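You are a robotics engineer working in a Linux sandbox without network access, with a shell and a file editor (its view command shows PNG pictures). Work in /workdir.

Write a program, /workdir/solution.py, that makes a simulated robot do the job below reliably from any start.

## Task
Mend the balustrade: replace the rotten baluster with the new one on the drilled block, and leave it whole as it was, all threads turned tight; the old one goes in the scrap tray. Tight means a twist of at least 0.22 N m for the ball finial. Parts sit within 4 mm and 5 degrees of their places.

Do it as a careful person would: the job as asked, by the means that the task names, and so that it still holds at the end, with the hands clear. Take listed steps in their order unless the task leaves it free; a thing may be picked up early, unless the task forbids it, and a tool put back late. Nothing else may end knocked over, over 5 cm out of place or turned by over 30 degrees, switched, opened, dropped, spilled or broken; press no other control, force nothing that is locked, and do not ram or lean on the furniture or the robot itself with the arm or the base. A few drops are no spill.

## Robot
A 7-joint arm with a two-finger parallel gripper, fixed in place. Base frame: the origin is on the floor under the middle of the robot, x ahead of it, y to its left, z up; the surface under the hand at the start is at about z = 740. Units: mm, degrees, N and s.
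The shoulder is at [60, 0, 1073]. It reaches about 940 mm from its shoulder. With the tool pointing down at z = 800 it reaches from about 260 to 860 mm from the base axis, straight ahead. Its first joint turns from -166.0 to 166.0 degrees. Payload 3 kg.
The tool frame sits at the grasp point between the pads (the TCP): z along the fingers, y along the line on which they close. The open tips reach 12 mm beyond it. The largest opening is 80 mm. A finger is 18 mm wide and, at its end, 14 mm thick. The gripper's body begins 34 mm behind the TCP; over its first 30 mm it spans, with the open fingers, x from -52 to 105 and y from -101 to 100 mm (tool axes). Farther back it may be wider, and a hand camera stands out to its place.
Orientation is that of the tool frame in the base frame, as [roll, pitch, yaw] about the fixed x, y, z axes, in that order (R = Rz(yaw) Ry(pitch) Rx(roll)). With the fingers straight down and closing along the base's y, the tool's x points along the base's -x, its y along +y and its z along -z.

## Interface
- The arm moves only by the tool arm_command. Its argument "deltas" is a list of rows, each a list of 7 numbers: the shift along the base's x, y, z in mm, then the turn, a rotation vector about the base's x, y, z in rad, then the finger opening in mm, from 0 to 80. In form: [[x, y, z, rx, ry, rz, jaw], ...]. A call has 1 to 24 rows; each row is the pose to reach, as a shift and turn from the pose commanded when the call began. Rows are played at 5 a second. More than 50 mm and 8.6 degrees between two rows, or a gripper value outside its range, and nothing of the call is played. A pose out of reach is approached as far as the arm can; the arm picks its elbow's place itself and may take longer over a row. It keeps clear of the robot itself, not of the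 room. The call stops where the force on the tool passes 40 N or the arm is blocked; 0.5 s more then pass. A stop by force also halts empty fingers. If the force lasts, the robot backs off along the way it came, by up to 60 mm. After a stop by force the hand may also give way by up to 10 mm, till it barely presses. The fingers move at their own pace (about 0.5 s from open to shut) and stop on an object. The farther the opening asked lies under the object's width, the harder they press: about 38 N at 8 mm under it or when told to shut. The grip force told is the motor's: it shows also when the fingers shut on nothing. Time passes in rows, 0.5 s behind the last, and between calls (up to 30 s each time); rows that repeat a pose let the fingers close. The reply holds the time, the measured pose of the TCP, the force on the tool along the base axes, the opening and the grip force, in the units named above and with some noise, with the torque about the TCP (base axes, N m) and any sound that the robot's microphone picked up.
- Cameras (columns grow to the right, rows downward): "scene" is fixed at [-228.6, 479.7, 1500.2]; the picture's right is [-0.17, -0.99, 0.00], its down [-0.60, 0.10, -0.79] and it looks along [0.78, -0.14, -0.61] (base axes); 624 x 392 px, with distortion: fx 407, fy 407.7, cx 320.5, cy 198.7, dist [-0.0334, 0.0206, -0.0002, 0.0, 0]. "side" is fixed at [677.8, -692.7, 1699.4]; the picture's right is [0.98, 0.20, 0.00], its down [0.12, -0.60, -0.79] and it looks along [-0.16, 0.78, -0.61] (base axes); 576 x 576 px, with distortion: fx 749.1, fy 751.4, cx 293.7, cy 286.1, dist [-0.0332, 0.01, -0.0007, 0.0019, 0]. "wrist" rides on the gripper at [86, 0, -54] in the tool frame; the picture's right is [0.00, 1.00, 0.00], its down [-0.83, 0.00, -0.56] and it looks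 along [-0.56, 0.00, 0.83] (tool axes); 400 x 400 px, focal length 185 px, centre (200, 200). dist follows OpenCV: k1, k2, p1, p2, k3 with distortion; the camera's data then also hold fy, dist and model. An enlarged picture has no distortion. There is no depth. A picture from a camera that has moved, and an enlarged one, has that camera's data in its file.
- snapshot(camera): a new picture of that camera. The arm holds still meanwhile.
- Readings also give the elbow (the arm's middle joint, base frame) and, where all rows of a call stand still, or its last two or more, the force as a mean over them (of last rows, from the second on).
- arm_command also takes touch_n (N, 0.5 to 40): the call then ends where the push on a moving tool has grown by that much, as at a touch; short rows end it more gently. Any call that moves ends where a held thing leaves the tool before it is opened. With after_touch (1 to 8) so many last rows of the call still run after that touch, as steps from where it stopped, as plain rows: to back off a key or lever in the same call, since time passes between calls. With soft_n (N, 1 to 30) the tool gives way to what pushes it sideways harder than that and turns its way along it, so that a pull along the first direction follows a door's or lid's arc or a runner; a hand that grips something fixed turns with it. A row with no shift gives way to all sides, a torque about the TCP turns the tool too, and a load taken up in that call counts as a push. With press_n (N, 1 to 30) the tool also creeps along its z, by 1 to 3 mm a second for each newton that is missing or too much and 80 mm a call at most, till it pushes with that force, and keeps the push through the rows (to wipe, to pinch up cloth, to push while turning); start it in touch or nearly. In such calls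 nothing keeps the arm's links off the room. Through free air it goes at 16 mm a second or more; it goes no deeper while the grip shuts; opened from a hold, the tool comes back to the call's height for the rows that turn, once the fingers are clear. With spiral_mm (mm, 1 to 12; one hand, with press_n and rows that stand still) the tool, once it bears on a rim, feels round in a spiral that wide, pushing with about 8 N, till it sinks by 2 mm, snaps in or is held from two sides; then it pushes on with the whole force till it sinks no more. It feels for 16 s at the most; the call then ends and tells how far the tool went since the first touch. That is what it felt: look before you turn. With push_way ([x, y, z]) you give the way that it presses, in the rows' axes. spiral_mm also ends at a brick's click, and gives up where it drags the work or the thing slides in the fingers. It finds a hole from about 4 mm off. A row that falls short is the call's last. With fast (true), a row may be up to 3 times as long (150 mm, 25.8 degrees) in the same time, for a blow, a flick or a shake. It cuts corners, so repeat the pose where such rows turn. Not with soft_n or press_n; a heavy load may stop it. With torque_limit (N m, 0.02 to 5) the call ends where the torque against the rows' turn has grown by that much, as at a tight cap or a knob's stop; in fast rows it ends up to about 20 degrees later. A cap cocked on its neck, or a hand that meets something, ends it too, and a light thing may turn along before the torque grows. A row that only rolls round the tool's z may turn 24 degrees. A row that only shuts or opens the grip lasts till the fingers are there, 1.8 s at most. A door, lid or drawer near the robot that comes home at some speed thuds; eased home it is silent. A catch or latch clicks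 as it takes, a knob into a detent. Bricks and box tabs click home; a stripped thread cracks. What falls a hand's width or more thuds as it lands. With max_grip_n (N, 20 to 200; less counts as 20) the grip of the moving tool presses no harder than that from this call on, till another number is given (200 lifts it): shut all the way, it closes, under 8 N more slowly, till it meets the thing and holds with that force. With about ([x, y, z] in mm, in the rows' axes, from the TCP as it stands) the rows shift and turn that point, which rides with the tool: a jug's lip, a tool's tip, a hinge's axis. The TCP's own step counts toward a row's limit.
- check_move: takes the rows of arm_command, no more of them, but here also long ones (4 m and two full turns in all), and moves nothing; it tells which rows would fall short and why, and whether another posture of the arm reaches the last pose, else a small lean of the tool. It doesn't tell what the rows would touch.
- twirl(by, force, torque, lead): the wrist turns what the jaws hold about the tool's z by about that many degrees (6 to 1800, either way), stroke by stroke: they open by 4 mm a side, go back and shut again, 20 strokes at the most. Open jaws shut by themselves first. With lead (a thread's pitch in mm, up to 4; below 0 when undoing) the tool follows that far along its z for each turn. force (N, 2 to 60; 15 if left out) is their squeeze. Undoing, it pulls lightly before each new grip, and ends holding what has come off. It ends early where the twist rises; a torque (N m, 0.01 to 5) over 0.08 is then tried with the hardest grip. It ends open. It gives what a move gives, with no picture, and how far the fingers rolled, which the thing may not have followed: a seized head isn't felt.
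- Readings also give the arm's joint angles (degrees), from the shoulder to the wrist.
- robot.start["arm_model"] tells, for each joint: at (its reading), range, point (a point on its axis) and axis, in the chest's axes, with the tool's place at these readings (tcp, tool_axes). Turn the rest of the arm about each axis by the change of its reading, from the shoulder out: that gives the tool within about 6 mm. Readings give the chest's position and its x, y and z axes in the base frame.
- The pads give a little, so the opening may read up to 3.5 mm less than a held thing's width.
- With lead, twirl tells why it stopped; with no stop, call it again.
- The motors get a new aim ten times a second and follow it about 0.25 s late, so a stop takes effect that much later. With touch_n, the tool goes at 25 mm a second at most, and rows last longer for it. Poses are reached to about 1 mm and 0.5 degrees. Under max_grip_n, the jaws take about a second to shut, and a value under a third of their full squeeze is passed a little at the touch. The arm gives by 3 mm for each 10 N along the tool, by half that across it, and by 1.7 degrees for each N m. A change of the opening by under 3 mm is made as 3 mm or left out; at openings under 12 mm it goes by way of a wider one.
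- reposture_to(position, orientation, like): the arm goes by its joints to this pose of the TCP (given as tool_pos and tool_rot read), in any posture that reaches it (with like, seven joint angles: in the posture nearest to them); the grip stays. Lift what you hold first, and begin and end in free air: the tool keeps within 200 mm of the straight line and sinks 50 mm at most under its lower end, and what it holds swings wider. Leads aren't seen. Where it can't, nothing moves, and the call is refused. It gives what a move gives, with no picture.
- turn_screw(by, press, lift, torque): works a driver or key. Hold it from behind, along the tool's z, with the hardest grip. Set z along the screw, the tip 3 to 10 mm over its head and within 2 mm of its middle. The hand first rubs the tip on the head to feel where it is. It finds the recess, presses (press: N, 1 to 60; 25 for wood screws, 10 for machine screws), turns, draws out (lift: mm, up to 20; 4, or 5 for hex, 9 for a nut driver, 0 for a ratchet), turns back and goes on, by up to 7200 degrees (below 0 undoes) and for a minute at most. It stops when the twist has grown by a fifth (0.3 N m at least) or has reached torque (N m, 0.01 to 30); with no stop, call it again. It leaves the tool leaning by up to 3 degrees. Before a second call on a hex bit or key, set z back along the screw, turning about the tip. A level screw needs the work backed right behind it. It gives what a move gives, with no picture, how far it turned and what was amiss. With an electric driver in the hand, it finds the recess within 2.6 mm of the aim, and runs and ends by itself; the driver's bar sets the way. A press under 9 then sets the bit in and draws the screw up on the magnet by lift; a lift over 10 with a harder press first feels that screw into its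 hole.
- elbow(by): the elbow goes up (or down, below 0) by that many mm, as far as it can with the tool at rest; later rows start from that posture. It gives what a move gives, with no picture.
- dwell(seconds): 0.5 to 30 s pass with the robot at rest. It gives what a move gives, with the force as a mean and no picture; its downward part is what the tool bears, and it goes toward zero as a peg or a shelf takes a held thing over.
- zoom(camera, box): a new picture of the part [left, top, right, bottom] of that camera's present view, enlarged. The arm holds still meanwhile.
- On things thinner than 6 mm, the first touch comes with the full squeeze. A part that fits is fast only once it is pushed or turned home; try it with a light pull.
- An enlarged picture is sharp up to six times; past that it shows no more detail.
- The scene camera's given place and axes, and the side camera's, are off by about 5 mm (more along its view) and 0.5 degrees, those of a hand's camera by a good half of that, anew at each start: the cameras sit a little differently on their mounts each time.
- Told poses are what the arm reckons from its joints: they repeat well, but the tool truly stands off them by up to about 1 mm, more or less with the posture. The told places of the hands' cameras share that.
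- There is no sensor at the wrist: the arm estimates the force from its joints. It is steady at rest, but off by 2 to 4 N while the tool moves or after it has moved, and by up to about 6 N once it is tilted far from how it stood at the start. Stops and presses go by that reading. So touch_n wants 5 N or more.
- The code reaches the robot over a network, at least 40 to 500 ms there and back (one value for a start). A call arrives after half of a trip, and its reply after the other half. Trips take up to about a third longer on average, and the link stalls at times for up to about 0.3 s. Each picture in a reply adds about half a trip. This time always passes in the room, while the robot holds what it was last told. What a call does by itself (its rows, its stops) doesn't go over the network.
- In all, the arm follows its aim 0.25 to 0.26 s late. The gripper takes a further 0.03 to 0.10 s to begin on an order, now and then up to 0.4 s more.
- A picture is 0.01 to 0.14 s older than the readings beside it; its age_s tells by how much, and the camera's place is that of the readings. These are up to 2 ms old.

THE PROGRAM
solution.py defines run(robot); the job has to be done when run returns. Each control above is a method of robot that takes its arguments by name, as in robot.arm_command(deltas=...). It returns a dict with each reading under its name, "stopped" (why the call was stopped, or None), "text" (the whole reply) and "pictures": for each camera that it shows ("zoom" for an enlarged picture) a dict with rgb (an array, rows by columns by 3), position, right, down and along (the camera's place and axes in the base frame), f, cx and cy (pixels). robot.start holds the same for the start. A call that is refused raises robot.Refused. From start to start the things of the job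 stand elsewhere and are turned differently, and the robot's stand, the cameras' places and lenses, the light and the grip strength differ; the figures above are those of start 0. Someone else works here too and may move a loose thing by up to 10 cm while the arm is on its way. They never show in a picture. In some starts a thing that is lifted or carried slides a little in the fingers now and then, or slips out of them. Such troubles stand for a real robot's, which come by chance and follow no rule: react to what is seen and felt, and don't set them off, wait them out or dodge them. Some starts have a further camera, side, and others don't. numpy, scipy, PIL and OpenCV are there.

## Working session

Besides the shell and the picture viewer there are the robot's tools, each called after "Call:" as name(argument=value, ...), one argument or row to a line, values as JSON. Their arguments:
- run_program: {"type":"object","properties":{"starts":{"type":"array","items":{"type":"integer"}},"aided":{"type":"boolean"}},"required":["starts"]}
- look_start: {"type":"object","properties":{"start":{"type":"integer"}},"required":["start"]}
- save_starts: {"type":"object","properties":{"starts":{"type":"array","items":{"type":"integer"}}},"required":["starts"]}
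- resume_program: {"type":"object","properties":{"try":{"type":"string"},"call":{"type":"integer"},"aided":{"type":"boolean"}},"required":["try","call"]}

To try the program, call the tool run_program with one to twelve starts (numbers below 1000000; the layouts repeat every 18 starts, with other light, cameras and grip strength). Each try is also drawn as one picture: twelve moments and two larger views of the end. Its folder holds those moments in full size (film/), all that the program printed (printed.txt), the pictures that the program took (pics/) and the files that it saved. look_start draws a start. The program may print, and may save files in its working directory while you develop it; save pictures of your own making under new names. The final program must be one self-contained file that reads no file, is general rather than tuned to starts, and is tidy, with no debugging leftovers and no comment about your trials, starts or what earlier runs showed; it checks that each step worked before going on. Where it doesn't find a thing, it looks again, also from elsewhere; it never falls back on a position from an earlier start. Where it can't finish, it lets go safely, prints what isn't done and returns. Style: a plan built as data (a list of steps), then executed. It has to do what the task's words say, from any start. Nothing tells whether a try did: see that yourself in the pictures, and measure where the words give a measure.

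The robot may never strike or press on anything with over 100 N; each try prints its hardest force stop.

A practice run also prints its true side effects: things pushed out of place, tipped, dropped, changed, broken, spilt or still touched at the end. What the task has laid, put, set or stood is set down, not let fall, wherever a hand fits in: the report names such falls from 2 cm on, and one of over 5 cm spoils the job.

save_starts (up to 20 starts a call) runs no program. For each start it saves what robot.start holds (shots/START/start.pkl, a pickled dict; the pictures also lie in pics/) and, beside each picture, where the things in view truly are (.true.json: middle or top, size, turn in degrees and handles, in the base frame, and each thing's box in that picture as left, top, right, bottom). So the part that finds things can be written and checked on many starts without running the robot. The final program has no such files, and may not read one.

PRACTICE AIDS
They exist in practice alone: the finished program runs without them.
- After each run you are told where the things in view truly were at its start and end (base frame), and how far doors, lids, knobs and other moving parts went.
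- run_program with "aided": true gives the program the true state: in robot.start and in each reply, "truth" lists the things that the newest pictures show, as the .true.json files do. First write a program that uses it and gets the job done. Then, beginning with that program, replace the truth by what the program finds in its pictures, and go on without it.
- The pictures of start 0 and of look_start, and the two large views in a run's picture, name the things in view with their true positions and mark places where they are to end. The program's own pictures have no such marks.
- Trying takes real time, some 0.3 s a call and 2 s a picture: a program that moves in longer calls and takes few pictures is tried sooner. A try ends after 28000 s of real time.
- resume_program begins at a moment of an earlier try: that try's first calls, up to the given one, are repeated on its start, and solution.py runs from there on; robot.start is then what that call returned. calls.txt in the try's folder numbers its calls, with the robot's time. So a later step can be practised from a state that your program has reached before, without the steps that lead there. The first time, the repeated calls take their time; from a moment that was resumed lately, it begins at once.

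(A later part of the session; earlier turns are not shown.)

Call:
run_program(
  starts=[128,129,130,131,132,133,134,135,136,137],
  aided=true,
)

```text
start 128: the program ran to its end; ended at 1681 s after 714 calls; force stops 0; side effects: none; picture: runs/067_start128/film.png
truly, at the start (base frame, mm): balustrade sill middle [727.0, 185.0, 846.0], turned -24.0 degrees; baluster middle [653.0, 217.0, 841.0], turned -24.0 degrees; baluster middle [599.0, 42.0, 829.0], turned -67.0 degrees; baluster middle [752.0, 174.0, 841.0], turned -24.0 degrees; baluster middle [802.0, 152.0, 841.0], turned -24.0 degrees; drilled rail middle [727.0, 185.0, 913.0], turned -24.0 degrees; handrail middle [727.0, 185.0, 931.0], turned -24.0 degrees; ball finial middle [604.0, 239.0, 965.0], turned -24.0 degrees; ball finial middle [851.0, 131.0, 965.0], turned -24.0 degrees; rotten baluster middle [703.0, 195.0, 841.0], turned -24.0 degrees; scrap tray top [359.0, 430.0, 744.0], turned -45.0 degrees
truly, at the end (base frame, mm): balustrade sill middle [727.0, 186.0, 846.0], turned -24.0 degrees; baluster middle [653.0, 218.0, 841.0], turned -24.0 degrees; baluster middle [703.0, 197.0, 841.0], turned 146.0 degrees; baluster middle [752.0, 175.0, 841.0], turned -24.0 degrees; baluster middle [801.0, 153.0, 841.0], turned -24.0 degrees; drilled rail middle [728.0, 186.0, 913.0], turned -23.0 degrees; handrail middle [728.0, 185.0, 931.0], turned 157.0 degrees; ball finial middle [603.0, 240.0, 965.0], turned -158.0 degrees; ball finial middle [851.0, 131.0, 965.0], turned -125.0 degrees; rotten baluster middle [359.0, 433.0, 757.0], turned 135.0 degrees; scrap tray top [359.0, 430.0, 744.0], turned -45.0 degrees
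lift the handrail off: dropped handrail at [286. 547. 907.]
lift the drilled rail off: dropped drilled rail at [780. -90. 825.]
put the new baluster in: dropped new baluster at [702. 197. 911.]
put the handrail back: dropped handrail at [302. 544. 976.]
The second finial is tight; it held 0.45 N m.
The first finial is tight; it held 0.56 N m.
The balustrade is mended.

start 129: the program ran to its end; ended at 734 s after 324 calls; force stops 0; side effects: none; picture: runs/067_start129/film.png
truly, at the start (base frame, mm): balustrade sill middle [466.0, 552.0, 846.0], turned -32.0 degrees; baluster middle [398.0, 595.0, 841.0], turned -32.0 degrees; baluster middle [246.0, 515.0, 829.0], turned -65.0 degrees; baluster middle [489.0, 538.0, 841.0], turned -32.0 degrees; baluster middle [535.0, 509.0, 841.0], turned -32.0 degrees; drilled rail middle [466.0, 552.0, 913.0], turned -32.0 degrees; handrail middle [466.0, 552.0, 931.0], turned -32.0 degrees; ball finial middle [352.0, 623.0, 965.0], turned -32.0 degrees; ball finial middle [581.0, 481.0, 965.0], turned -32.0 degrees; rotten baluster middle [444.0, 566.0, 841.0], turned -32.0 degrees; scrap tray top [79.0, 720.0, 744.0], turned 138.0 degrees
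truly, at the end (base frame, mm): 
put the new baluster in: dropped new baluster at [ 441.  565. 1023.]
put the handrail back: dropped handrail at [ 402.  607. 1005.]
put the handrail back: the handrail is out of reach
put the handrail back: the handrail is out of reach
put the handrail back: the handrail is out of reach
Not done: put the handrail back; screw the second finial tight; screw the first finial tight; set the balustrade straight; check the balustrade; stand clear

start 130: the program ran to its end; ended at 1762 s after 905 calls; force stops 0; side effects: none; picture: runs/067_start130/film.png
truly, at the start (base frame, mm): balustrade sill middle [582.0, -368.0, 846.0], turned -81.0 degrees; baluster middle [570.0, -288.0, 841.0], turned -81.0 degrees; baluster middle [380.0, -298.0, 829.0], turned -53.0 degrees; baluster middle [586.0, -395.0, 841.0], turned -81.0 degrees; baluster middle [594.0, -448.0, 841.0], turned -81.0 degrees; drilled rail middle [582.0, -368.0, 913.0], turned -81.0 degrees; handrail middle [582.0, -368.0, 931.0], turned -81.0 degrees; ball finial middle [562.0, -235.0, 965.0], turned -81.0 degrees; ball finial middle [602.0, -502.0, 965.0], turned -81.0 degrees; rotten baluster middle [578.0, -342.0, 841.0], turned -81.0 degrees; scrap tray top [458.0, 150.0, 744.0], turned -90.0 degrees
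truly, at the end (base frame, mm): balustrade sill middle [582.0, -369.0, 846.0], turned -82.0 degrees; baluster middle [570.0, -289.0, 841.0], turned -82.0 degrees; baluster middle [579.0, -342.0, 841.0], turned -24.0 degrees; baluster middle [586.0, -395.0, 841.0], turned -82.0 degrees; baluster middle [594.0, -449.0, 841.0], turned -82.0 degrees; drilled rail middle [583.0, -369.0, 913.0], turned -81.0 degrees; handrail middle [583.0, -369.0, 931.0], turned -82.0 degrees; ball finial middle [562.0, -235.0, 965.0], turned -106.0 degrees; ball finial middle [602.0, -502.0, 965.0], turned -82.0 degrees; rotten baluster middle [456.0, 148.0, 757.0], turned 92.0 degrees; scrap tray top [458.0, 150.0, 744.0], turned -90.0 degrees; drilled block middle [381.0, -299.0, 752.0], turned -53.0 degrees
unscrew the first finial: dropped first finial at [ 609. -200. 1053.]
lay the rotten baluster in the tray: dropped rotten baluster at [496. -18. 946.]
lay the rotten baluster in the tray: the fingers did not get hold of the rotten baluster
put the new baluster in: dropped new baluster at [ 578. -338.  966.]
screw the second finial tight: dropped second finial at [ 669.   70. 1154.]
The second finial is tight; it held 0.49 N m.
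The first finial is tight; it held 0.68 N m.
The balustrade is mended.

start 131: the program ran to its end; ended at 1190 s after 611 calls; force stops 1, the hardest at 40 N; side effects: none; picture: runs/067_start131/film.png
truly, at the start (base frame, mm): balustrade sill middle [584.0, 348.0, 846.0], turned -28.0 degrees; baluster middle [512.0, 386.0, 841.0], turned -28.0 degrees; baluster middle [409.0, 222.0, 829.0], turned -10.0 degrees; baluster middle [607.0, 335.0, 841.0], turned -28.0 degrees; baluster middle [655.0, 310.0, 841.0], turned -28.0 degrees; drilled rail middle [584.0, 348.0, 913.0], turned -28.0 degrees; handrail middle [584.0, 348.0, 931.0], turned -28.0 degrees; ball finial middle [464.0, 411.0, 965.0], turned -28.0 degrees; ball finial middle [703.0, 285.0, 965.0], turned -28.0 degrees; rotten baluster middle [560.0, 361.0, 841.0], turned -28.0 degrees; scrap tray top [41.0, 677.0, 744.0], turned -45.0 degrees
truly, at the end (base frame, mm): balustrade sill middle [584.0, 348.0, 846.0], turned -28.0 degrees; baluster middle [513.0, 386.0, 841.0], turned -29.0 degrees; baluster middle [561.0, 361.0, 841.0], turned -87.0 degrees; baluster middle [608.0, 335.0, 841.0], turned -29.0 degrees; baluster middle [655.0, 310.0, 841.0], turned -29.0 degrees; drilled rail middle [584.0, 349.0, 913.0], turned -28.0 degrees; handrail middle [584.0, 349.0, 931.0], turned -28.0 degrees; ball finial middle [466.0, 412.0, 965.0], turned 171.0 degrees; ball finial middle [703.0, 284.0, 965.0], turned 146.0 degrees; rotten baluster middle [32.0, 670.0, 757.0], turned -43.0 degrees; scrap tray top [41.0, 678.0, 744.0], turned -45.0 degrees; drilled block middle [408.0, 222.0, 752.0], turned -10.0 degrees
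unscrew the first finial: dropped first finial at [ 508.  488. 1002.]
unscrew the second finial: dropped second finial at [588. 181. 952.]
put the new baluster in: dropped new baluster at [ 562.  362. 1054.]
The second finial is tight; it held 0.74 N m.
screw the first finial tight: dropped first finial at [519. 498. 810.]
The first finial is tight; it held 0.65 N m.
The balustrade is mended.

start 132: the program ran to its end; ended at 1389 s after 693 calls; force stops 0; side effects: none; picture: runs/067_start132/film.png
truly, at the start (base frame, mm): balustrade sill middle [692.0, 330.0, 846.0], turned -16.0 degrees; baluster middle [614.0, 352.0, 841.0], turned -16.0 degrees; baluster middle [505.0, 138.0, 829.0], turned -71.0 degrees; baluster middle [718.0, 322.0, 841.0], turned -16.0 degrees; baluster middle [770.0, 307.0, 841.0], turned -16.0 degrees; drilled rail middle [692.0, 330.0, 913.0], turned -16.0 degrees; handrail middle [692.0, 330.0, 931.0], turned -16.0 degrees; ball finial middle [563.0, 367.0, 965.0], turned -16.0 degrees; ball finial middle [822.0, 292.0, 965.0], turned -16.0 degrees; rotten baluster middle [666.0, 337.0, 841.0], turned -16.0 degrees; scrap tray top [253.0, 536.0, 744.0], turned -45.0 degrees
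truly, at the end (base frame, mm): balustrade sill middle [689.0, 331.0, 846.0], turned -16.0 degrees; baluster middle [611.0, 354.0, 841.0], turned -15.0 degrees; baluster middle [663.0, 339.0, 841.0], turned 46.0 degrees; baluster middle [715.0, 324.0, 841.0], turned -16.0 degrees; baluster middle [767.0, 310.0, 841.0], turned -16.0 degrees; drilled rail middle [689.0, 332.0, 913.0], turned -16.0 degrees; handrail middle [688.0, 332.0, 931.0], turned -16.0 degrees; ball finial middle [559.0, 368.0, 965.0], turned -96.0 degrees; ball finial middle [512.0, 73.0, 756.0], turned 118.0 degrees; rotten baluster middle [246.0, 542.0, 757.0], turned 135.0 degrees; scrap tray top [253.0, 536.0, 744.0], turned -45.0 degrees; drilled block middle [491.0, 123.0, 752.0], turned -76.0 degrees
unscrew the first finial: dropped first finial at [803. 156. 931.]
unscrew the second finial: dropped second finial at [800.  50. 825.]
lift the handrail off: dropped handrail at [593. 317. 991.]
lay the rotten baluster in the tray: dropped rotten baluster at [377. 445. 948.]
put the drilled rail back: the drilled rail slipped out
The second finial is tight; it held 0.50 N m.
screw the first finial tight: the fingers did not get round the first finial
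screw the first finial tight: the fingers did not get round the first finial
screw the first finial tight: the fingers did not get round the first finial
screw the first finial tight: the fingers did not get round the first finial
Not done: screw the first finial tight; set the balustrade straight; check the balustrade; stand clear

start 133: the program ran to its end; ended at 1867 s after 838 calls; force stops 0; side effects: none; picture: runs/067_start133/film.png
truly, at the start (base frame, mm): balustrade sill middle [600.0, 488.0, 846.0], turned -70.0 degrees; baluster middle [573.0, 565.0, 841.0], turned -70.0 degrees; baluster middle [358.0, 276.0, 829.0], turned -29.0 degrees; baluster middle [609.0, 463.0, 841.0], turned -70.0 degrees; baluster middle [627.0, 412.0, 841.0], turned -70.0 degrees; drilled rail middle [600.0, 488.0, 913.0], turned -70.0 degrees; handrail middle [600.0, 488.0, 931.0], turned -70.0 degrees; ball finial middle [555.0, 615.0, 965.0], turned -70.0 degrees; ball finial middle [645.0, 361.0, 965.0], turned -70.0 degrees; rotten baluster middle [591.0, 514.0, 841.0], turned -70.0 degrees; scrap tray top [41.0, 677.0, 744.0], turned -45.0 degrees
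truly, at the end (base frame, mm): balustrade sill middle [602.0, 488.0, 846.0], turned -71.0 degrees; baluster middle [575.0, 564.0, 841.0], turned -69.0 degrees; baluster middle [571.0, 524.0, 841.0], turned 9.0 degrees; baluster middle [599.0, 439.0, 840.0], turned -56.0 degrees; baluster middle [629.0, 412.0, 841.0], turned -71.0 degrees; drilled rail middle [601.0, 487.0, 913.0], turned -71.0 degrees; handrail middle [601.0, 488.0, 931.0], turned -71.0 degrees; ball finial middle [557.0, 615.0, 965.0], turned -160.0 degrees; ball finial middle [647.0, 361.0, 965.0], turned 178.0 degrees; rotten baluster middle [46.0, 670.0, 757.0], turned -44.0 degrees; scrap tray top [41.0, 677.0, 744.0], turned -45.0 degrees; drilled block middle [358.0, 276.0, 752.0], turned -29.0 degrees
lay the rotten baluster in the tray: dropped rotten baluster at [484. 551. 960.]
put the drilled rail back: dropped drilled rail at [ 620.  494. 1016.]
put the drilled rail back: the drilled rail is out of reach
screw the second finial tight: dropped second finial at [287. 596. 930.]
The second finial is tight; it held 0.56 N m.
screw the first finial tight: dropped first finial at [515. 493. 979.]
The first finial is tight; it held 0.69 N m.
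check the balustrade: the new baluster is not seen in its place
check the balustrade: the new baluster is not seen in its place
check the balustrade: the new baluster is not seen in its place
check the balustrade: the new baluster is not seen in its place
Not done: check the balustrade; stand clear

start 134: the program ran to its end; ended at 1266 s after 630 calls; force stops 0; side effects: none; picture: runs/067_start134/film.png
truly, at the start (base frame, mm): balustrade sill middle [715.0, 324.0, 846.0], turned -88.0 degrees; baluster middle [713.0, 405.0, 841.0], turned -88.0 degrees; baluster middle [533.0, 134.0, 829.0], turned -11.0 degrees; baluster middle [716.0, 297.0, 841.0], turned -88.0 degrees; baluster middle [718.0, 243.0, 841.0], turned -88.0 degrees; drilled rail middle [715.0, 324.0, 913.0], turned -88.0 degrees; handrail middle [715.0, 324.0, 931.0], turned -88.0 degrees; ball finial middle [711.0, 459.0, 965.0], turned -88.0 degrees; ball finial middle [720.0, 189.0, 965.0], turned -88.0 degrees; rotten baluster middle [714.0, 351.0, 841.0], turned -88.0 degrees; scrap tray top [253.0, 536.0, 744.0], turned -45.0 degrees; drilled block middle [533.0, 134.0, 752.0], turned -11.0 degrees
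truly, at the end (base frame, mm): balustrade sill middle [715.0, 323.0, 846.0], turned -88.0 degrees; baluster middle [713.0, 405.0, 841.0], turned -87.0 degrees; baluster middle [715.0, 350.0, 841.0], turned 35.0 degrees; baluster middle [716.0, 297.0, 841.0], turned -88.0 degrees; baluster middle [718.0, 243.0, 841.0], turned -88.0 degrees; drilled rail middle [716.0, 324.0, 913.0], turned -88.0 degrees; handrail middle [715.0, 324.0, 931.0], turned -88.0 degrees; ball finial middle [711.0, 458.0, 965.0], turned 143.0 degrees; ball finial middle [720.0, 189.0, 965.0], turned 47.0 degrees; rotten baluster middle [255.0, 540.0, 757.0], turned -45.0 degrees; scrap tray top [254.0, 537.0, 744.0], turned -45.0 degrees; drilled block middle [533.0, 134.0, 752.0], turned -11.0 degrees
The second finial is tight; it held 0.51 N m.
The first finial is tight; it held 0.55 N m.
The balustrade is mended.

start 135: the program ran to its end; ended at 1057 s after 418 calls; force stops 0; side effects: grille handrail on the floor; picture: runs/067_start135/film.png
truly, at the start (base frame, mm): balustrade sill middle [671.0, 357.0, 846.0], turned -54.0 degrees; baluster middle [623.0, 422.0, 841.0], turned -54.0 degrees; baluster middle [409.0, 327.0, 829.0], turned -57.0 degrees; baluster middle [687.0, 335.0, 841.0], turned -54.0 degrees; baluster middle [719.0, 291.0, 841.0], turned -54.0 degrees; drilled rail middle [671.0, 357.0, 913.0], turned -54.0 degrees; handrail middle [671.0, 357.0, 931.0], turned -54.0 degrees; ball finial middle [591.0, 465.0, 965.0], turned -54.0 degrees; ball finial middle [751.0, 248.0, 965.0], turned -54.0 degrees; rotten baluster middle [655.0, 378.0, 841.0], turned -54.0 degrees; scrap tray top [182.0, 748.0, 744.0], turned -45.0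 degrees
truly, at the end (base frame, mm): balustrade sill middle [696.0, 275.0, 846.0], turned -70.0 degrees; baluster middle [668.0, 350.0, 841.0], turned -70.0 degrees; baluster middle [686.0, 300.0, 841.0], turned -20.0 degrees; baluster middle [705.0, 249.0, 841.0], turned -69.0 degrees; baluster middle [724.0, 199.0, 841.0], turned -69.0 degrees; drilled rail middle [696.0, 276.0, 913.0], turned -70.0 degrees; handrail middle [297.0, 77.0, 11.0], turned 114.0 degrees; ball finial middle [240.0, 630.0, 763.0], turned 2.0 degrees; ball finial middle [339.0, 689.0, 763.0], turned 20.0 degrees; rotten baluster middle [176.0, 746.0, 757.0], turned -45.0 degrees; scrap tray top [182.0, 748.0, 744.0], turned -45.0 degrees
lift the handrail off: dropped handrail at [580. 190. 880.]
lay the rotten baluster in the tray: dropped rotten baluster at [ 654.  380. 1048.]
put the handrail back: dropped handrail at [ 653.  304. 1002.]
put the handrail back: the arm was stopped (the pose was not reached)
put the handrail back: the arm was stopped (the pose was not reached)
put the handrail back: the arm was stopped (the pose was not reached)
stand clear: the arm was stopped (the pose was not reached)
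Not done: put the handrail back; screw the second finial tight; screw the first finial tight; set the balustrade straight; check the balustrade; stand clear

start 136: the program ran to its end; ended at 893 s after 335 calls; force stops 0; side effects: none; picture: runs/067_start136/film.png
truly, at the start (base frame, mm): balustrade sill middle [803.0, 238.0, 846.0], turned -71.0 degrees; baluster middle [777.0, 315.0, 841.0], turned -71.0 degrees; baluster middle [595.0, 37.0, 829.0], turned -79.0 degrees; baluster middle [812.0, 212.0, 841.0], turned -71.0 degrees; baluster middle [829.0, 161.0, 841.0], turned -71.0 degrees; drilled rail middle [803.0, 238.0, 913.0], turned -71.0 degrees; handrail middle [803.0, 238.0, 931.0], turned -71.0 degrees; ball finial middle [760.0, 366.0, 965.0], turned -71.0 degrees; ball finial middle [846.0, 110.0, 965.0], turned -71.0 degrees; rotten baluster middle [795.0, 263.0, 841.0], turned -71.0 degrees; scrap tray top [431.0, 332.0, 744.0], turned -176.0 degrees
truly, at the end (base frame, mm): balustrade sill middle [801.0, 236.0, 846.0], turned -71.0 degrees; baluster middle [776.0, 312.0, 841.0], turned -71.0 degrees; baluster middle [793.0, 261.0, 841.0], turned -4.0 degrees; baluster middle [810.0, 210.0, 841.0], turned -71.0 degrees; baluster middle [828.0, 159.0, 841.0], turned -71.0 degrees; drilled rail middle [474.0, 479.0, 747.0], turned -35.0 degrees; handrail middle [761.0, -48.0, 751.0], turned -164.0 degrees; ball finial middle [340.0, 427.0, 756.0], turned 162.0 degrees; ball finial middle [622.0, 253.0, 763.0], turned 163.0 degrees; rotten baluster middle [418.0, 328.0, 757.0], turned -175.0 degrees; scrap tray top [427.0, 325.0, 744.0], turned -175.0 degrees
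lift the drilled rail off: dropped drilled rail at [ 473.  488. 1041.]
lay the rotten baluster in the tray: dropped rotten baluster at [ 371.  281. 1093.]
put the new baluster in: the arm was stopped (the pose was not reached)
put the drilled rail back: the drilled rail is out of reach
put the drilled rail back: the drilled rail is out of reach
put the drilled rail back: the drilled rail is out of reach
put the drilled rail back: the drilled rail is out of reach
Not done: put the drilled rail back; put the handrail back; screw the second finial tight; screw the first finial tight; set the balustrade straight; check the balustrade; stand clear

start 137: the program ran to its end; ended at 450 s after 198 calls; force stops 0; side effects: grille handrail is still touched; picture: runs/067_start137/film.png
truly, at the start (base frame, mm): balustrade sill middle [670.0, -227.0, 846.0], turned -46.0 degrees; baluster middle [614.0, -169.0, 841.0], turned -46.0 degrees; baluster middle [585.0, -516.0, 829.0], turned -61.0 degrees; baluster middle [689.0, -247.0, 841.0], turned -46.0 degrees; baluster middle [726.0, -286.0, 841.0], turned -46.0 degrees; drilled rail middle [670.0, -227.0, 913.0], turned -46.0 degrees; handrail middle [670.0, -227.0, 931.0], turned -46.0 degrees; ball finial middle [577.0, -130.0, 965.0], turned -46.0 degrees; ball finial middle [763.0, -325.0, 965.0], turned -46.0 degrees; rotten baluster middle [651.0, -208.0, 841.0], turned -46.0 degrees; scrap tray top [608.0, 100.0, 744.0], turned -90.0 degrees
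truly, at the end (base frame, mm): balustrade sill middle [677.0, -225.0, 846.0], turned -44.0 degrees; baluster middle [618.0, -168.0, 841.0], turned -42.0 degrees; baluster middle [585.0, -516.0, 829.0], turned -61.0 degrees; baluster middle [696.0, -243.0, 841.0], turned -47.0 degrees; baluster middle [735.0, -281.0, 841.0], turned -39.0 degrees; drilled rail middle [677.0, -225.0, 913.0], turned -44.0 degrees; handrail middle [436.0, -226.0, 1192.0], turned 149.0 degrees; ball finial middle [595.0, -392.0, 763.0], turned -44.0 degrees; ball finial middle [760.0, -10.0, 763.0], turned -89.0 degrees; rotten baluster middle [657.0, -206.0, 841.0], turned -42.0 degrees; scrap tray top [612.0, 100.0, 744.0], turned -90.0 degrees
lift the handrail off: the handrail could not be set down
lift the handrail off: there is no room on the bench for the handrail
lift the handrail off: there is no room on the bench for the handrail
lift the handrail off: there is no room on the bench for the handrail
let go: there is no room on the bench for the handrail
Not done: lift the handrail off; lift the drilled rail off; find the rotten baluster; lay the rotten baluster in the tray; put the new baluster in; put the drilled rail back; put the handrail back; screw the second finial tight; screw the first finial tight; set the balustrade straight; check the balustrade; stand clear
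```

```bash
cd /workdir && wc -l src/*.py && cat dev/mk.sh && cat dev/lg.sh && ls runs | tail -15
```

```text
   264 src/10_geometry.py
   115 src/20_parts.py
   214 src/30_vision.py
   125 src/40_search.py
   273 src/50_arm.py
   296 src/60_job.py
   531 src/70_skills.py
   199 src/90_plan.py
  2017 total
# mk.sh [final] | mk.sh RUNDIR FIRSTSTEP ENDSTEP
cd /workdir
if [ "$1" = final ]; then cat src/[1-9]*.py > solution.py; else cat src/[1-9]*.py dev/debug.py > solution.py; fi
if [ -n "$2" ]; then d=$(ls -d /workdir/runs/$1*); echo "_RESUME = ('$d', $2, $3)" >> solution.py; basename $d; grep -m1 "== $2 " $d/log.txt; fi
python3 -c "import solution"; rm -rf __pycache__
if [ -n "$DROPS" ]; then echo "_DROPS[:] = [$DROPS]" >> solution.py; fi
# lg.sh RUN [from-step] : compact log
d=$(ls -d /workdir/runs/$1*|head -1); awk -v k="== ${2:-}" 'index($0,k){f=1} f' $d/log.txt | grep -v 'search<' | grep -v 'stroke<' | grep -v 'rate<' | sed -E 's/ Tz [-0-9.]+//; s/ +/ /g; s/\[ /[/g' | cut -c1-${W:-170}
063_start32
064_start119
064_start32
065_start125
066_start125
067_start128
067_start129
067_start130
067_start131
067_start132
067_start133
067_start134
067_start135
067_start136
067_start137
```

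```bash
cd /workdir && cat src/70_skills.py
```

```text
# ---------------------------------------------------------------- handling the parts

LEANS = (0, 10, 17, 22, 27)
LYING_LEANS = (0, 12, 24, -22, -44)     # the hand just clears the bench at the extremes
RAKE = 65.0                             # how far a part is drawn along the bench in one go


class Handling(Workplace):
    """Taking parts up, setting them down and putting them in their seats."""

    def lean_for(self, *points):
        """The least lean of the tool at which the arm reaches these points."""
        return min(LEANS, key=lambda lean: lean + sum(Pose(p, azimuth(p), lean).strain() for p in points))

    def facing(self, yaw):
        """A small merit for a yaw at which the camera sees the balusters side by side."""
        return 6 * abs(heading(yaw) @ self.sill.axes[:, 1])

    def grips(self, part, leans=(0,)):
        """The poses in which the fingers can take a part."""
        point = part.grip_point()
        if not part.kind.round:
            return [Pose.of(point, part.axes @ yawed(flip) @ TOOL_DOWN) for flip in (0, 180)]
        if not part.lies():
            return [Pose(point, azimuth(point) + twist, lean) for twist in range(-100, 191, 10) for lean in leans]
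        if part.kind is FINIAL:     # by its ball, or end to end
            ways = [(1, 0, side, lean) for side in (0, -30, 30, 180, 150, 210) for lean in LYING_LEANS]
            ways += [(1, -5.5, side, lean) for side in (90, -90) for lean in LYING_LEANS]
        else:                       # near either end, the fingers tipped towards its middle, or at the middle
            ways = [(end, part.kind.grip, side, lean) for end in (1, -1) for side in (0, 180) for lean in LYING_LEANS
                    if lean * heading(side)[0] >= 0]
            ways += [(1, 0, side, lean) for side in (0, 180) for lean in LYING_LEANS]
        poses = [Pose(part.world(end * height * UP), wrap(bearing(-end * part.axes[:, 2]) + side, azimuth(point) + 45),
                      lean).backed(6.5) for end, height, side, lean in ways]
        body = part.fill(5)         # none of it may reach the gripper's body
        return [pose for pose in poses if ((body - pose.position) @ pose.axes[:, 2]).min() > -32]

    def reach_for(self, part, grips, bonus=lambda pose: 0.0):
        """Bring the open fingers round a part, in the best of the poses that grips() gives for it."""
        arm = self.arm

        def nearest(grip):
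            return min(grips(), key=lambda pose: np.linalg.norm(np.r_[pose.angles - grip.angles,
                                                                      pose.position - grip.position]))

        for _ in range(5):
            points, arm.jaw = self.obstacles([part]), part.opening()
            merit, (grip,) = self.choose([(self.worth(pose, points) + bonus(pose), [pose]) for pose in grips()])
            if merit < -90:
                raise Trouble(f"the {part.name} is out of reach")
            lookout = grip.backed(65) if part.kind.round else grip.shifted(150 * UP + 50 * grip.axes[:, 0])
            self.travel(lookout.within_reach())
            if self.locate(part):
                continue
            grip = nearest(grip)
            self.hop(grip.backed(42))
            if not arm.feel(grip, 8) and self.confirm([self.eyes.close_up([part])], [part], (2, 2, 0.5, *LEVEL, 1)):
                arm.move(nearest(grip))
                return
            arm.move(grip.backed(42))
        raise Trouble(f"the fingers did not get round the {part.name}")

    def shut_on(self, part):
        self.arm.squeeze(part.kind.width - 9.5)
        if not -3.5 < self.arm.opening - part.kind.width < 3.5 + part.opening() - part.kind.opening:
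            raise Trouble(f"the fingers did not get hold of the {part.name}")

    def lift(self, part):
        """Draw the gripped part up and out of its seat."""
        tool = self.arm.tool
        across = tool.axes[:, 1]
        if part.kind is BALUSTER and part.local(tool.position)[2] < 0:
            part.axes = part.axes @ tipped(180)
        if abs(part.axes[:, 2] @ across) < 0.7:
            part.origin = part.origin - (part.grip_point() - tool.position) @ across * across
        self.arm.pick_up(part)
        base, part.base = part.base, None
        if base and not part.kind.round and part.tilt() > 1:
            self.level(part)
        if not self.arm.pull(14 + (part.kind.depth if base else 0)):
            self.give_up(part, "does not come away")

    def level(self, rail):
        """Raise the low end of a held rail that is cocked on the studs."""
        aim, rotation = self.arm.aim, swing(rail.axes[:, 2], UP)
        pivot = max(rail.world([(x, 0, 0) for x in STUD_X]), key=lambda end: end[2])
        self.arm.feel(Pose.of(pivot + rotation @ (aim.position - pivot), rotation @ aim.axes, aim.yaw), 20)

    def give_up(self, part, why):
        """Let go of a part that is stuck; how it sits then has to be found out."""
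        self.arm.lost = part
        self.release(part)
        raise Trouble(f"the {part.name} {why}")

    def ease(self, part, points):
        """How well the fingers can take a part as it lies; a rail on its edge they cannot."""
        if part.is_on_edge():
            return -math.inf
        return min(15, max(self.worth(pose, points, part.opening()) for pose in self.grips(part)))

    def rakes(self, part, way, points):
        """Poses with the shut fingertips behind or on a lying part, to draw it along way; each with its merit."""
        body = part.fill(5)
        run = (body - part.origin) @ part.long_axis()
        for offset in (0, -0.3, 0.3, -0.6, 0.6):
            section = body[np.abs(run - offset * run.max()) < 15]
            middle = section.mean(0)
            back = middle * [1, 1, 0] + ((section - middle) @ way).min() * way
            height = max(self.sill.origin[2] + 19, section[:, 2].max() - 5)
            for behind, side, lean in itertools.product((18, 9, 0, -9), (0, 180), LYING_LEANS):
                if lean * heading(side)[0] <= 0:
                    point = back - behind * way + height * UP
                    pose = Pose(point, wrap(bearing(way) + side, azimuth(point) + 45), lean)
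                    end = pose.shifted(RAKE * way)
                    worth = min(8, self.worth(pose, points, 0), self.worth(end, points, 0))
                    yield worth + 0.4 * behind - 10 * abs(offset) - 0.1 * abs(lean), [pose, end]

    def rake_out(self, part):
        """Draw a hemmed-in part to where it can be gripped; that also tips a rail over which stands on its edge."""
        arm = self.arm
        for _ in range(4):
            points, options = self.obstacles([part]), []
            ease = self.ease(part, points)
            for side in (-1, 1) if ease < -25 else ():
                way, there = side * unit(np.cross(UP, part.long_axis())), copy.copy(part)
                there.put(part.origin + RAKE * way, part.axes)
                if not part.kind.round:
                    there.put(there.origin * [1, 1, 0] + (BENCH_Z + part.kind.height()) * UP, yawed(part.yaw()))
                later, room = self.ease(there, points), there.kind.hull.distance(there.local(points)).min()
                if later > ease + 5:
                    options += [(merit + 0.3 * later + min(room, 0), poses)
                                for merit, poses in self.rakes(part, way, points) if merit > -25]
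            if not options:
                return
            start, end = self.choose(options)[1]
            arm.jaw = 0
            self.travel(start.shifted(45 * UP))
            arm.feel(start, 6)
            arm.feel(end.at_height(max(end.position[2], arm.aim.position[2] - 3)), 16)
            arm.move(arm.aim.shifted(45 * UP))
            arm.jaw = 80
            self.find_anew(part)

    def take(self, part, leans=(0,), bonus=lambda pose: 0.0):
        if not part.base and (part.lies() or not part.kind.round):
            self.rake_out(part)
        if part.is_on_edge():
            raise Trouble(f"the {part.name} does not lie flat")
        self.reach_for(part, lambda: self.grips(part, leans), bonus)
        self.shut_on(part)
        self.lift(part)

    def check_hold(self):
        """Look how the held part lies in the fingers now: it may have slid down or swung."""
        part = self.arm.held
        if fit_held(self.eyes.close_up([part]), part, self.things, self.arm.tool.axes) < GOOD_FIT:
            raise Trouble(f"the {part.name} does not lie in the fingers as it should")
        self.arm.take_hold(part)

    def release(self, part):
        self.arm.let_go(part.opening())
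        self.arm.move(self.arm.aim.backed(45), step=12)

    def resting_pose(self, part, place, yaw):
        """The pose that has the held part on place: upright, or nearly, if the hand has room for that; else lying."""
        upright = self.arm.pose_for(place, yaw)
        tilt = np.clip(upright.lean, -56, 30) - upright.lean
        if abs(upright.lean) > 40 if part.kind is BALUSTER else abs(tilt) > 20 or abs(upright.roll) > 12:
            return self.arm.pose_lying(place, yaw)
        return self.arm.pose_for(place + part.kind.height(tilt) * UP, yaw, tilt)

    def free_places(self, part, reserved, twists):
        """Free places on the bench for a part, as merit, place and the tool's yaw; the roomy ones come first."""
        bench, hull, others = self.bench, part.kind.hull, self.besides([part])
        room = np.minimum(bench.room, bench.distance_to(others + reserved))
        tall = [thing for thing in others if thing.fill(999)[:, 2].max() > BENCH_Z + 100]
        elbow_room = np.minimum(bench.distance_to(tall), bench.distance_from(bench.height >= 100) + 60)
        places = bench.grid[::2, ::2][room[::2, ::2] > 30]
        places = places[np.abs(np.linalg.norm((places - SHOULDER)[:, :2], axis=1) - 560) < 190]
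        sides = np.array([azimuth(place) for place in places])
        inland = part.kind.round * np.minimum(bench.inland[bench.cells(places)], 260)      # round parts may roll
        length = {FINIAL: 0.0, BALUSTER: TIP_Z}.get(part.kind, hull.high[0] - hull.high[1] / 2)
        spine, options = np.linspace(-length, length, 23)[:, None, None], []
        for twist in twists:
            ways = np.array([heading(side + twist) for side in sides]).reshape(-1, 3)
            margins = room[bench.cells(places + spine * ways)].min(0) - hull.high[1]
            merits = (np.minimum(margins, 50) + 0.25 * np.minimum(elbow_room[bench.cells(places)], 210)
                      + 0.25 * inland - 0.02 * np.linalg.norm(places - self.sill.origin, axis=1))
            options += [(merits[k], places[k], sides[k] + twist) for k in np.flatnonzero(margins > 12)]
        if not options:
            raise Trouble(f"there is no room on the bench for the {part.name}")
        spread = np.random.default_rng(0).uniform(0, 12, len(options))
        return [options[k] for k in np.argsort([-option[0] for option in options] - spread)[:300]]

    def spot_for_rail(self, rail, reserved):
        """A stand-in for a rail at the place on the bench that would suit it best."""
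        points, best = self.obstacles([rail]), (-math.inf, None)
        for merit, place, yaw in self.free_places(rail, reserved, range(-90, 181, 10)):
            spot = rail.at(place + rail.kind.height() * UP, yawed(yaw))
            pose = Pose(spot.origin + rail.kind.grip * UP, yaw)
            if merit + 40 - pose.strain() > best[0]:
                best = max(best, (merit + self.worth(pose, points, rail.kind.opening), spot), key=lambda b: b[0])
        return best[1]

    def parking(self, part):
        """Where to put the held part, and the tool's yaw there. That leaves room for the rails still to come off."""
        arm, points, reserved, options = self.arm, self.obstacles([]), [], []
        for rail in self.things:
            if rail.base is self.sill and not rail.kind.round and self.parts["new baluster"].base is not self.sill:
                reserved.append(self.spot_for_rail(rail, reserved))
        outward = 5 < arm.pose_for(part.origin, 0).lean < 28
        twists = range(-40, 41, 20) if outward else range(-90, 181, 30 if part.kind.round else 10)
        for merit, place, yaw in self.free_places(part, reserved, twists):
            pose = self.resting_pose(part, place, yaw)
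            if options and merit + 40 - pose.strain() < max(option[0] for option in options) - 5:
                continue
            worth, there = self.worth(pose, points, part.opening()), copy.copy(part)
            there.put(*arm.carried(pose))
            if there.tilt() > 45:
                regrips = [self.worth(grip, points) for grip in self.grips(there) if there.is_righted_by(grip)]
                worth = min(worth, max(regrips, default=-100))
            options.append((merit + worth, [pose], place, yaw))
        return self.choose(options)[2:]

    def set_down(self, part):
        """Put the held part on a free place on the bench."""
        arm = self.arm
        for _ in range(3):
            place, yaw = self.parking(part)
            self.travel(self.resting_pose(part, place, yaw).shifted(55 * UP))
            self.check_hold()
            pose = self.resting_pose(part, place, yaw)
            arm.move(pose.shifted(50 * UP))
            arm.feel(pose.shifted(-2 * UP), 6)
            if arm.tool.position[2] < pose.position[2] + 3.5:
                part.put(*arm.carried(arm.tool.at_height(pose.position[2])))
                if not part.lies():
                    part.axes = swing(part.axes[:, 2], UP) @ part.axes
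                return self.release(part)
            self.bench.room[self.bench.distance_to([part]) < 20] = 0
            arm.move(arm.aim.shifted(50 * UP))
        raise Trouble(f"the {part.name} could not be set down")

    def sight_guides(self, part, lookout):
        """From lookout(), find exactly where the studs or the socket for the held part are."""
        for _ in range(4):
            self.travel(lookout().within_reach())
            if self.locate(self.sill):
                continue
            guides = Body("guides", part.guides(), *self.sill.pose(), tint="grey")
            spread = (1.5, 1.5, 0.2, 0, 0, 0 if part.kind.round else 0.5)
            if fit([self.eyes.close_up([guides])], [guides], self.things, spread) > GOOD_FIT - 0.15:
                move_together(self.group(self.sill), self.sill.origin, guides.origin - self.sill.origin,
                              guides.axes @ self.sill.axes.T)
            return
        raise Trouble("the balustrade does not stay in its place")

    def hover(self, origin, yaw):
        """Bring the held part exactly to origin."""
        self.hop(self.arm.pose_for(origin, yaw))
        self.check_hold()
        pose = self.arm.pose_for(origin, yaw)
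        self.arm.move(pose, angle_step=4)
        error = (pose.position - self.arm.tool.position) * [1, 1, 0]
        if np.linalg.norm(error) > 0.4:
            self.arm.move(pose.shifted(error))

    def seat_yaw(self, part):
        """The tool's yaw for putting the held baluster or rail in its place."""
        arm, home = self.arm, self.sill.world(part.home)
        if part.kind.round:
            points = self.obstacles([])
            poses = [arm.pose_for(home, yaw) for yaw in self.socket_yaws(home)]
            return self.choose([(self.facing(pose.yaw) + self.worth(pose, points, part.kind.opening),
                                 [pose.shifted(40 * UP), pose]) for pose in poses])[1][0].yaw
        yaw = arm.tool.yaw + self.sill.yaw() - part.yaw()
        yaws = [wrap(yaw + flip, azimuth(home) + 45) for flip in (0, 180)]
        return yaws[0] if arm.pose_for(home, yaws[0]).strain() <= arm.pose_for(home, yaws[1]).strain() + 20 else yaws[1]

    def socket_yaws(self, home):
        return wrap(self.sill.yaw() + np.arange(0, 360, 10), azimuth(home) + 45)

    def enter(self, part, rim):
        """Lower the held part 6 mm past the height where it meets its guides. Returns whether it took them all."""
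        arm = self.arm
        goal = arm.aim.shifted((rim - 6 - part.origin[2]) * UP)
        poses = arm.aim.line_to(goal.shifted(7 * UP), 3.0)
        for k in range(1, 19):
            sway = 0.0 if part.kind.round else 1.3 * min(1, (18 - k) / 3)
            poses.append(Pose(goal.position + sway * heading(60 * k) + 7 * (1 - k / 18) * UP,
                              goal.yaw + 0.3 * sway * math.sin(k / 2), goal.lean, goal.roll))
        arm.play(poses, touch_n=12)
        self.check_hold()
        ends = part.world([(0, 0, 0)] if part.kind.round else [(x, 0, 0) for x in STUD_X])
        return ends[:, 2].max() < rim - 2.7

    def seat(self, part):
        """Lower the held baluster or rail into its place on the sill, and let go of it."""
        arm, depth = self.arm, part.kind.depth

        def lookout():
            pose = arm.pose_for(self.sill.world(part.home) + (depth + 25) * UP, self.seat_yaw(part))
            if part.kind.round:
                return pose
            crosswise = pose.yaw + (90 if pose.yaw < azimuth(pose.position) + 45 else -90)
            return Pose(pose.position + 70 * UP + 40 * heading(crosswise), crosswise)

        for offset in (0, 0, 1.5, -1.5):
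            self.sight_guides(part, lookout)
            home = self.sill.world(part.home + [offset, 0, 0])
            self.hover(home + (depth + 7) * UP, arm.aim.yaw if part.kind.round else self.seat_yaw(part))
            start = arm.aim
            if self.enter(part, home[2] + depth):
                arm.feel(start.shifted(-(depth + 8.5) * UP), 8)
                if part.origin[2] < home[2] + 3.5:
                    part.set_on(self.sill, part.home)
                    return self.release(part)
            if not arm.pull(start.position[2] - arm.aim.position[2]):
                self.give_up(part, "is stuck")
        raise Trouble(f"the {part.name} did not go into its place")

    def laying_path(self, part, way, slope):
        """Poses that set the held baluster's foot down at one end of the tray and lower its head to the other."""
        along = way * self.tray.axes[:, 1]
        yaw = wrap(bearing(along * np.sign(slope)), azimuth(self.tray.origin) + 45)
        if slope == 90:
            return [self.arm.pose_lying(self.tray.world((0, 0, TRAY_FLOOR + z)), yaw) for z in (12, 6, 2, -1)]
        foot = self.tray.world((0, 0, TRAY_FLOOR + 2)) + 76 * along
        tip = (part.world(-TIP_Z * UP) - self.arm.tool.position) @ self.arm.tool.axes
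        length, lean = math.hypot(tip[0], tip[2]), slope - math.degrees(math.atan2(-tip[0], tip[2]))
        rises = np.linspace(math.radians(90 - abs(slope)), math.asin(29 / length), 12)
        return [Pose(foot + length * (math.sin(rise) * UP - math.cos(rise) * along), yaw, lean)
                for rise, lean in zip(rises, np.linspace(lean, math.copysign(24, slope), 12))]

    def lay_in_tray(self, part):
        """Lay the held baluster down in the tray; in a light grip it swivels as its foot touches."""
        arm = self.arm
        self.look_from_above(self.tray.origin, 440)
        self.locate(self.tray)
        self.check_hold()
        for _ in range(4):
            points, options = self.obstacles([self.tray]), []
            crosswise = abs(arm.pose_for(part.origin, 0).lean) > 45
            for way, slope in itertools.product((1, -1), (90,) if crosswise else (-40, 40, -30, 30)):
                path = self.laying_path(part, way, slope)
                options.append((min(self.worth(pose, points) for pose in path[::-3]), path, way, slope))
            _, path, way, slope = self.choose(options)
            self.travel(path[0].shifted(45 * UP))
            if not self.locate(self.tray):
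                break
        self.check_hold()
        path = self.laying_path(part, way, slope)
        arm.feel(path[0].shifted(6 * UP), 10)
        arm.set_jaw(arm.jaw, max_grip_n=20)
        arm.play(path, touch_n=14)
        if arm.tool.position[2] > path[-1].position[2] + 12:
            raise Trouble(f"the {part.name} did not go down into the tray")
        part.put(self.tray.world((0, 0, TRAY_FLOOR + 13)), swing(UP, -way * self.tray.axes[:, 1]))
        self.release(part)


# ---------------------------------------------------------------- the threads

FREE_AFTER = 360 * THREAD_DEPTH / THREAD_PITCH      # degrees of turn from tight to free
NEARLY_HOME = 45.0                                  # degrees before tight, from where the turning is slow
TIGHT = 0.22                                        # N m


class Threading(Handling):
    """Turning the finials off and on, stroke by stroke, about the upright through the ball."""

    def stroke_range(self, finial):
        """The tool's lean, and the least and greatest yaw of a stroke, at the finial's stud."""
        ball = self.sill.world(finial.home)
        points, side, choices = self.obstacles(self.group(self.sill)), azimuth(ball), []
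        for lean in LEANS:
            yaws = side + (np.arange(-80, 81, 5) if lean else np.arange(-100, 191, 5))
            poses = [Pose(ball + 10 * UP, yaw, lean) for yaw in yaws]
            runs, _ = ndimage.label([pose.stretch() <= MAX_STRETCH and self.gaps(pose, points)[:4].min() > 0
                                     for pose in poses])
            if runs.any():
                run = yaws[runs == 1 + np.argmax(np.bincount(runs)[1:])]
                choices.append((min(np.ptp(run), 120 if lean else 300) - lean, lean, run[0], run[-1]))
        if not choices or max(choices)[3] - max(choices)[2] < 30:
            raise Trouble(f"the {finial.name} is out of reach")
        return max(choices)[1:]

    def thread_height(self, finial):
        """Where the ball of a finial on its stud is, going by how far it is undone."""
        return self.sill.world(finial.home)[2] + THREAD_PITCH * np.clip(finial.slack, 0, FREE_AFTER) / 360

    def grip_ball(self, finial, yaw, lean):
        self.reach_for(finial, lambda: [Pose(finial.origin * [1, 1, 0] + self.thread_height(finial) * UP, yaw, lean)])

    def stroke(self, finial, yaw, step=22.0, press=0.0, **options):
        """Turn the tool to this yaw about the finial's axis; shut fingers take the finial along its thread.

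        With press, the tool aims that many mm too low, and so holds the balustrade down.
        """
        arm = self.arm
        start, slack, shut = arm.aim, finial.slack, arm.jaw < finial.kind.width
        finial.slack = slack + shut * (yaw - start.yaw)
        goal = Pose(finial.origin * [1, 1, 0] + (self.thread_height(finial) - press) * UP, yaw, start.lean)
        stopped = arm.play(start.line_to(goal, 5.0, min(step, 8.4 if abs(goal.lean) > 0.5 else 22)), **options)
        finial.slack = slack + shut * (arm.aim.yaw - start.yaw)
        finial.origin = finial.origin * [1, 1, 0] + self.thread_height(finial) * UP
        return stopped

    def comes_away(self):
        """Pull lightly on the gripped finial: does it follow?"""
        arm = self.arm
        start, height, force = arm.aim, arm.tool.position[2], arm.force[2]
        arm.move(start.shifted(3.2 * UP))
        follows = arm.tool.position[2] > height + 1.5 and arm.force[2] > min(force, 0) - 3.5
        arm.move(start)
        return follows

    def inch(self, finial, way, offset=0.0):
        """One grip of small steps, undoing (way 1) or tightening (-1); bearing down keeps the balustrade in place.

        Returns the twist that the fingers held at the end, and whether the balustrade has turned along all the same.
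        """
        arm = self.arm
        lean, low, high = self.stroke_range(finial)
        self.grip_ball(finial, (low + high) / 2 - 16 * way + offset, lean)
        idle, stood, twists = arm.twist, self.sill.yaw(), []
        self.shut_on(finial)
        while len(twists) < 8 and sum(twists[-3:]) < 1.5:
            self.stroke(finial, arm.aim.yaw + 4 * way, step=2, press=2.5)
            twists.append(way * (idle - arm.twist))
        self.stroke(finial, arm.aim.yaw)
        loaded = arm.twist
        arm.set_jaw(finial.kind.opening)    # the reading's own error stays the same while the arm is at rest
        twist = way * (arm.twist - loaded)
        self.release(finial)
        self.locate(finial)
        return twist, way * wrap(self.sill.yaw() - stood) > 3

    def loosen(self, finial):
        """Undo a finial slowly, grip by grip, till it turns freely. A quick turn could take the balustrade along."""
        for number in range(15):
            twist, dragged = self.inch(finial, 1, 7 * (number % 4) - 10)
            if twist < TIGHT and not dragged:
                return
            finial.slack = 0.0
        raise Trouble(f"the {finial.name} does not come loose")

    def unscrew(self, finial):
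        """Turn a finial off its stud and lift it."""
        arm = self.arm
        if finial.slack < 30:
            self.loosen(finial)
        lean, low, high = self.stroke_range(finial)
        self.grip_ball(finial, low, lean)
        while finial.slack < 2.5 * FREE_AFTER:
            self.shut_on(finial)
            if self.stroke(finial, high):
                raise Trouble(f"the {finial.name} does not turn")
            if finial.slack > FREE_AFTER + 200 and self.comes_away():
                finial.slack = FREE_AFTER
                return self.lift(finial)
            arm.set_jaw(finial.kind.opening)
            self.stroke(finial, low)
        raise Trouble(f"the {finial.name} does not come off")

    def stand_up(self, finial):
        """Bring a lying finial onto its foot. If it lies awkwardly for that, it is laid out in a free place first."""
        for _ in range(4):
            if not finial.lies():
                return
            self.take(finial, bonus=lambda grip: 38.0 * finial.is_righted_by(grip))
            self.set_down(finial)
            self.find_anew(finial)
        raise Trouble(f"the {finial.name} does not stand")

    def fetch(self, finial, lean):
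        """Take a finial up at the lean that its stud needs. One that is hemmed in goes to a freer place first."""
        for leans in (LEANS, LEANS, [lean]):
            self.stand_up(finial)
            self.take(finial, leans, lambda pose: 30.0 * (pose.lean == lean))
            if abs(self.arm.pose_for(finial.origin, 0).lean - lean) < 3 or len(leans) == 1:
                return
            self.set_down(finial)

    def start_thread(self, finial, low, high):
        """Set the held finial on its stud and give it a first stroke."""
        arm = self.arm
        for _ in range(4):
            self.sight_guides(finial, lambda: arm.pose_for(self.sill.world(finial.home) + 35 * UP, high))
            top = self.sill.world(finial.home) + THREAD_DEPTH * UP
            self.hover(top + 8 * UP, high)
            arm.feel(arm.aim.shifted(-9.5 * UP), 8)
            if finial.origin[2] < top[2] + 3:
                ball = top - 1.5 * UP
                count = math.ceil((high - low) / 8)
                arm.play([arm.pose_for(ball - THREAD_PITCH * (high - yaw) / 360 * UP, yaw)
                          for yaw in np.linspace(high, low, count + 1)])
                arm.move(arm.aim.shifted(1.5 * UP))
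                if not self.comes_away():
                    arm.let_go(finial.kind.opening)
                    finial.slack = FREE_AFTER - (high - low)
                    finial.set_on(self.sill, finial.home + THREAD_PITCH * finial.slack / 360 * UP)
                    return
            arm.move(arm.aim.shifted(20 * UP))
        raise Trouble(f"the {finial.name} does not take the thread")

    def spin_down(self, finial):
        """Turn a finial down its thread in quick strokes, till it is nearly home or the twist rises."""
        lean, low, high = self.stroke_range(finial)
        self.grip_ball(finial, high, lean)
        while True:
            self.shut_on(finial)
            stopped = self.stroke(finial, max(low, high - finial.slack + NEARLY_HOME - 5), torque_limit=0.3)
            if stopped or finial.slack < NEARLY_HOME:
                return self.release(finial)
            self.arm.set_jaw(finial.kind.opening)
            self.stroke(finial, high)

    def tighten(self, finial):
        """Turn a finial that sits on its thread home. Turning the whole balustrade takes more than a tight one asks."""
        for _ in range(30):
            if finial.slack > NEARLY_HOME:
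                self.spin_down(finial)
            twist, dragged = self.inch(finial, -1)
            if twist > TIGHT + 0.1 or dragged:
                print(f"The {finial.name} is tight; it held {twist:.2f} N m.")
                finial.slack = 0.0
                return finial.set_on(self.sill, finial.home)
        raise Trouble(f"the {finial.name} does not get tight")
```

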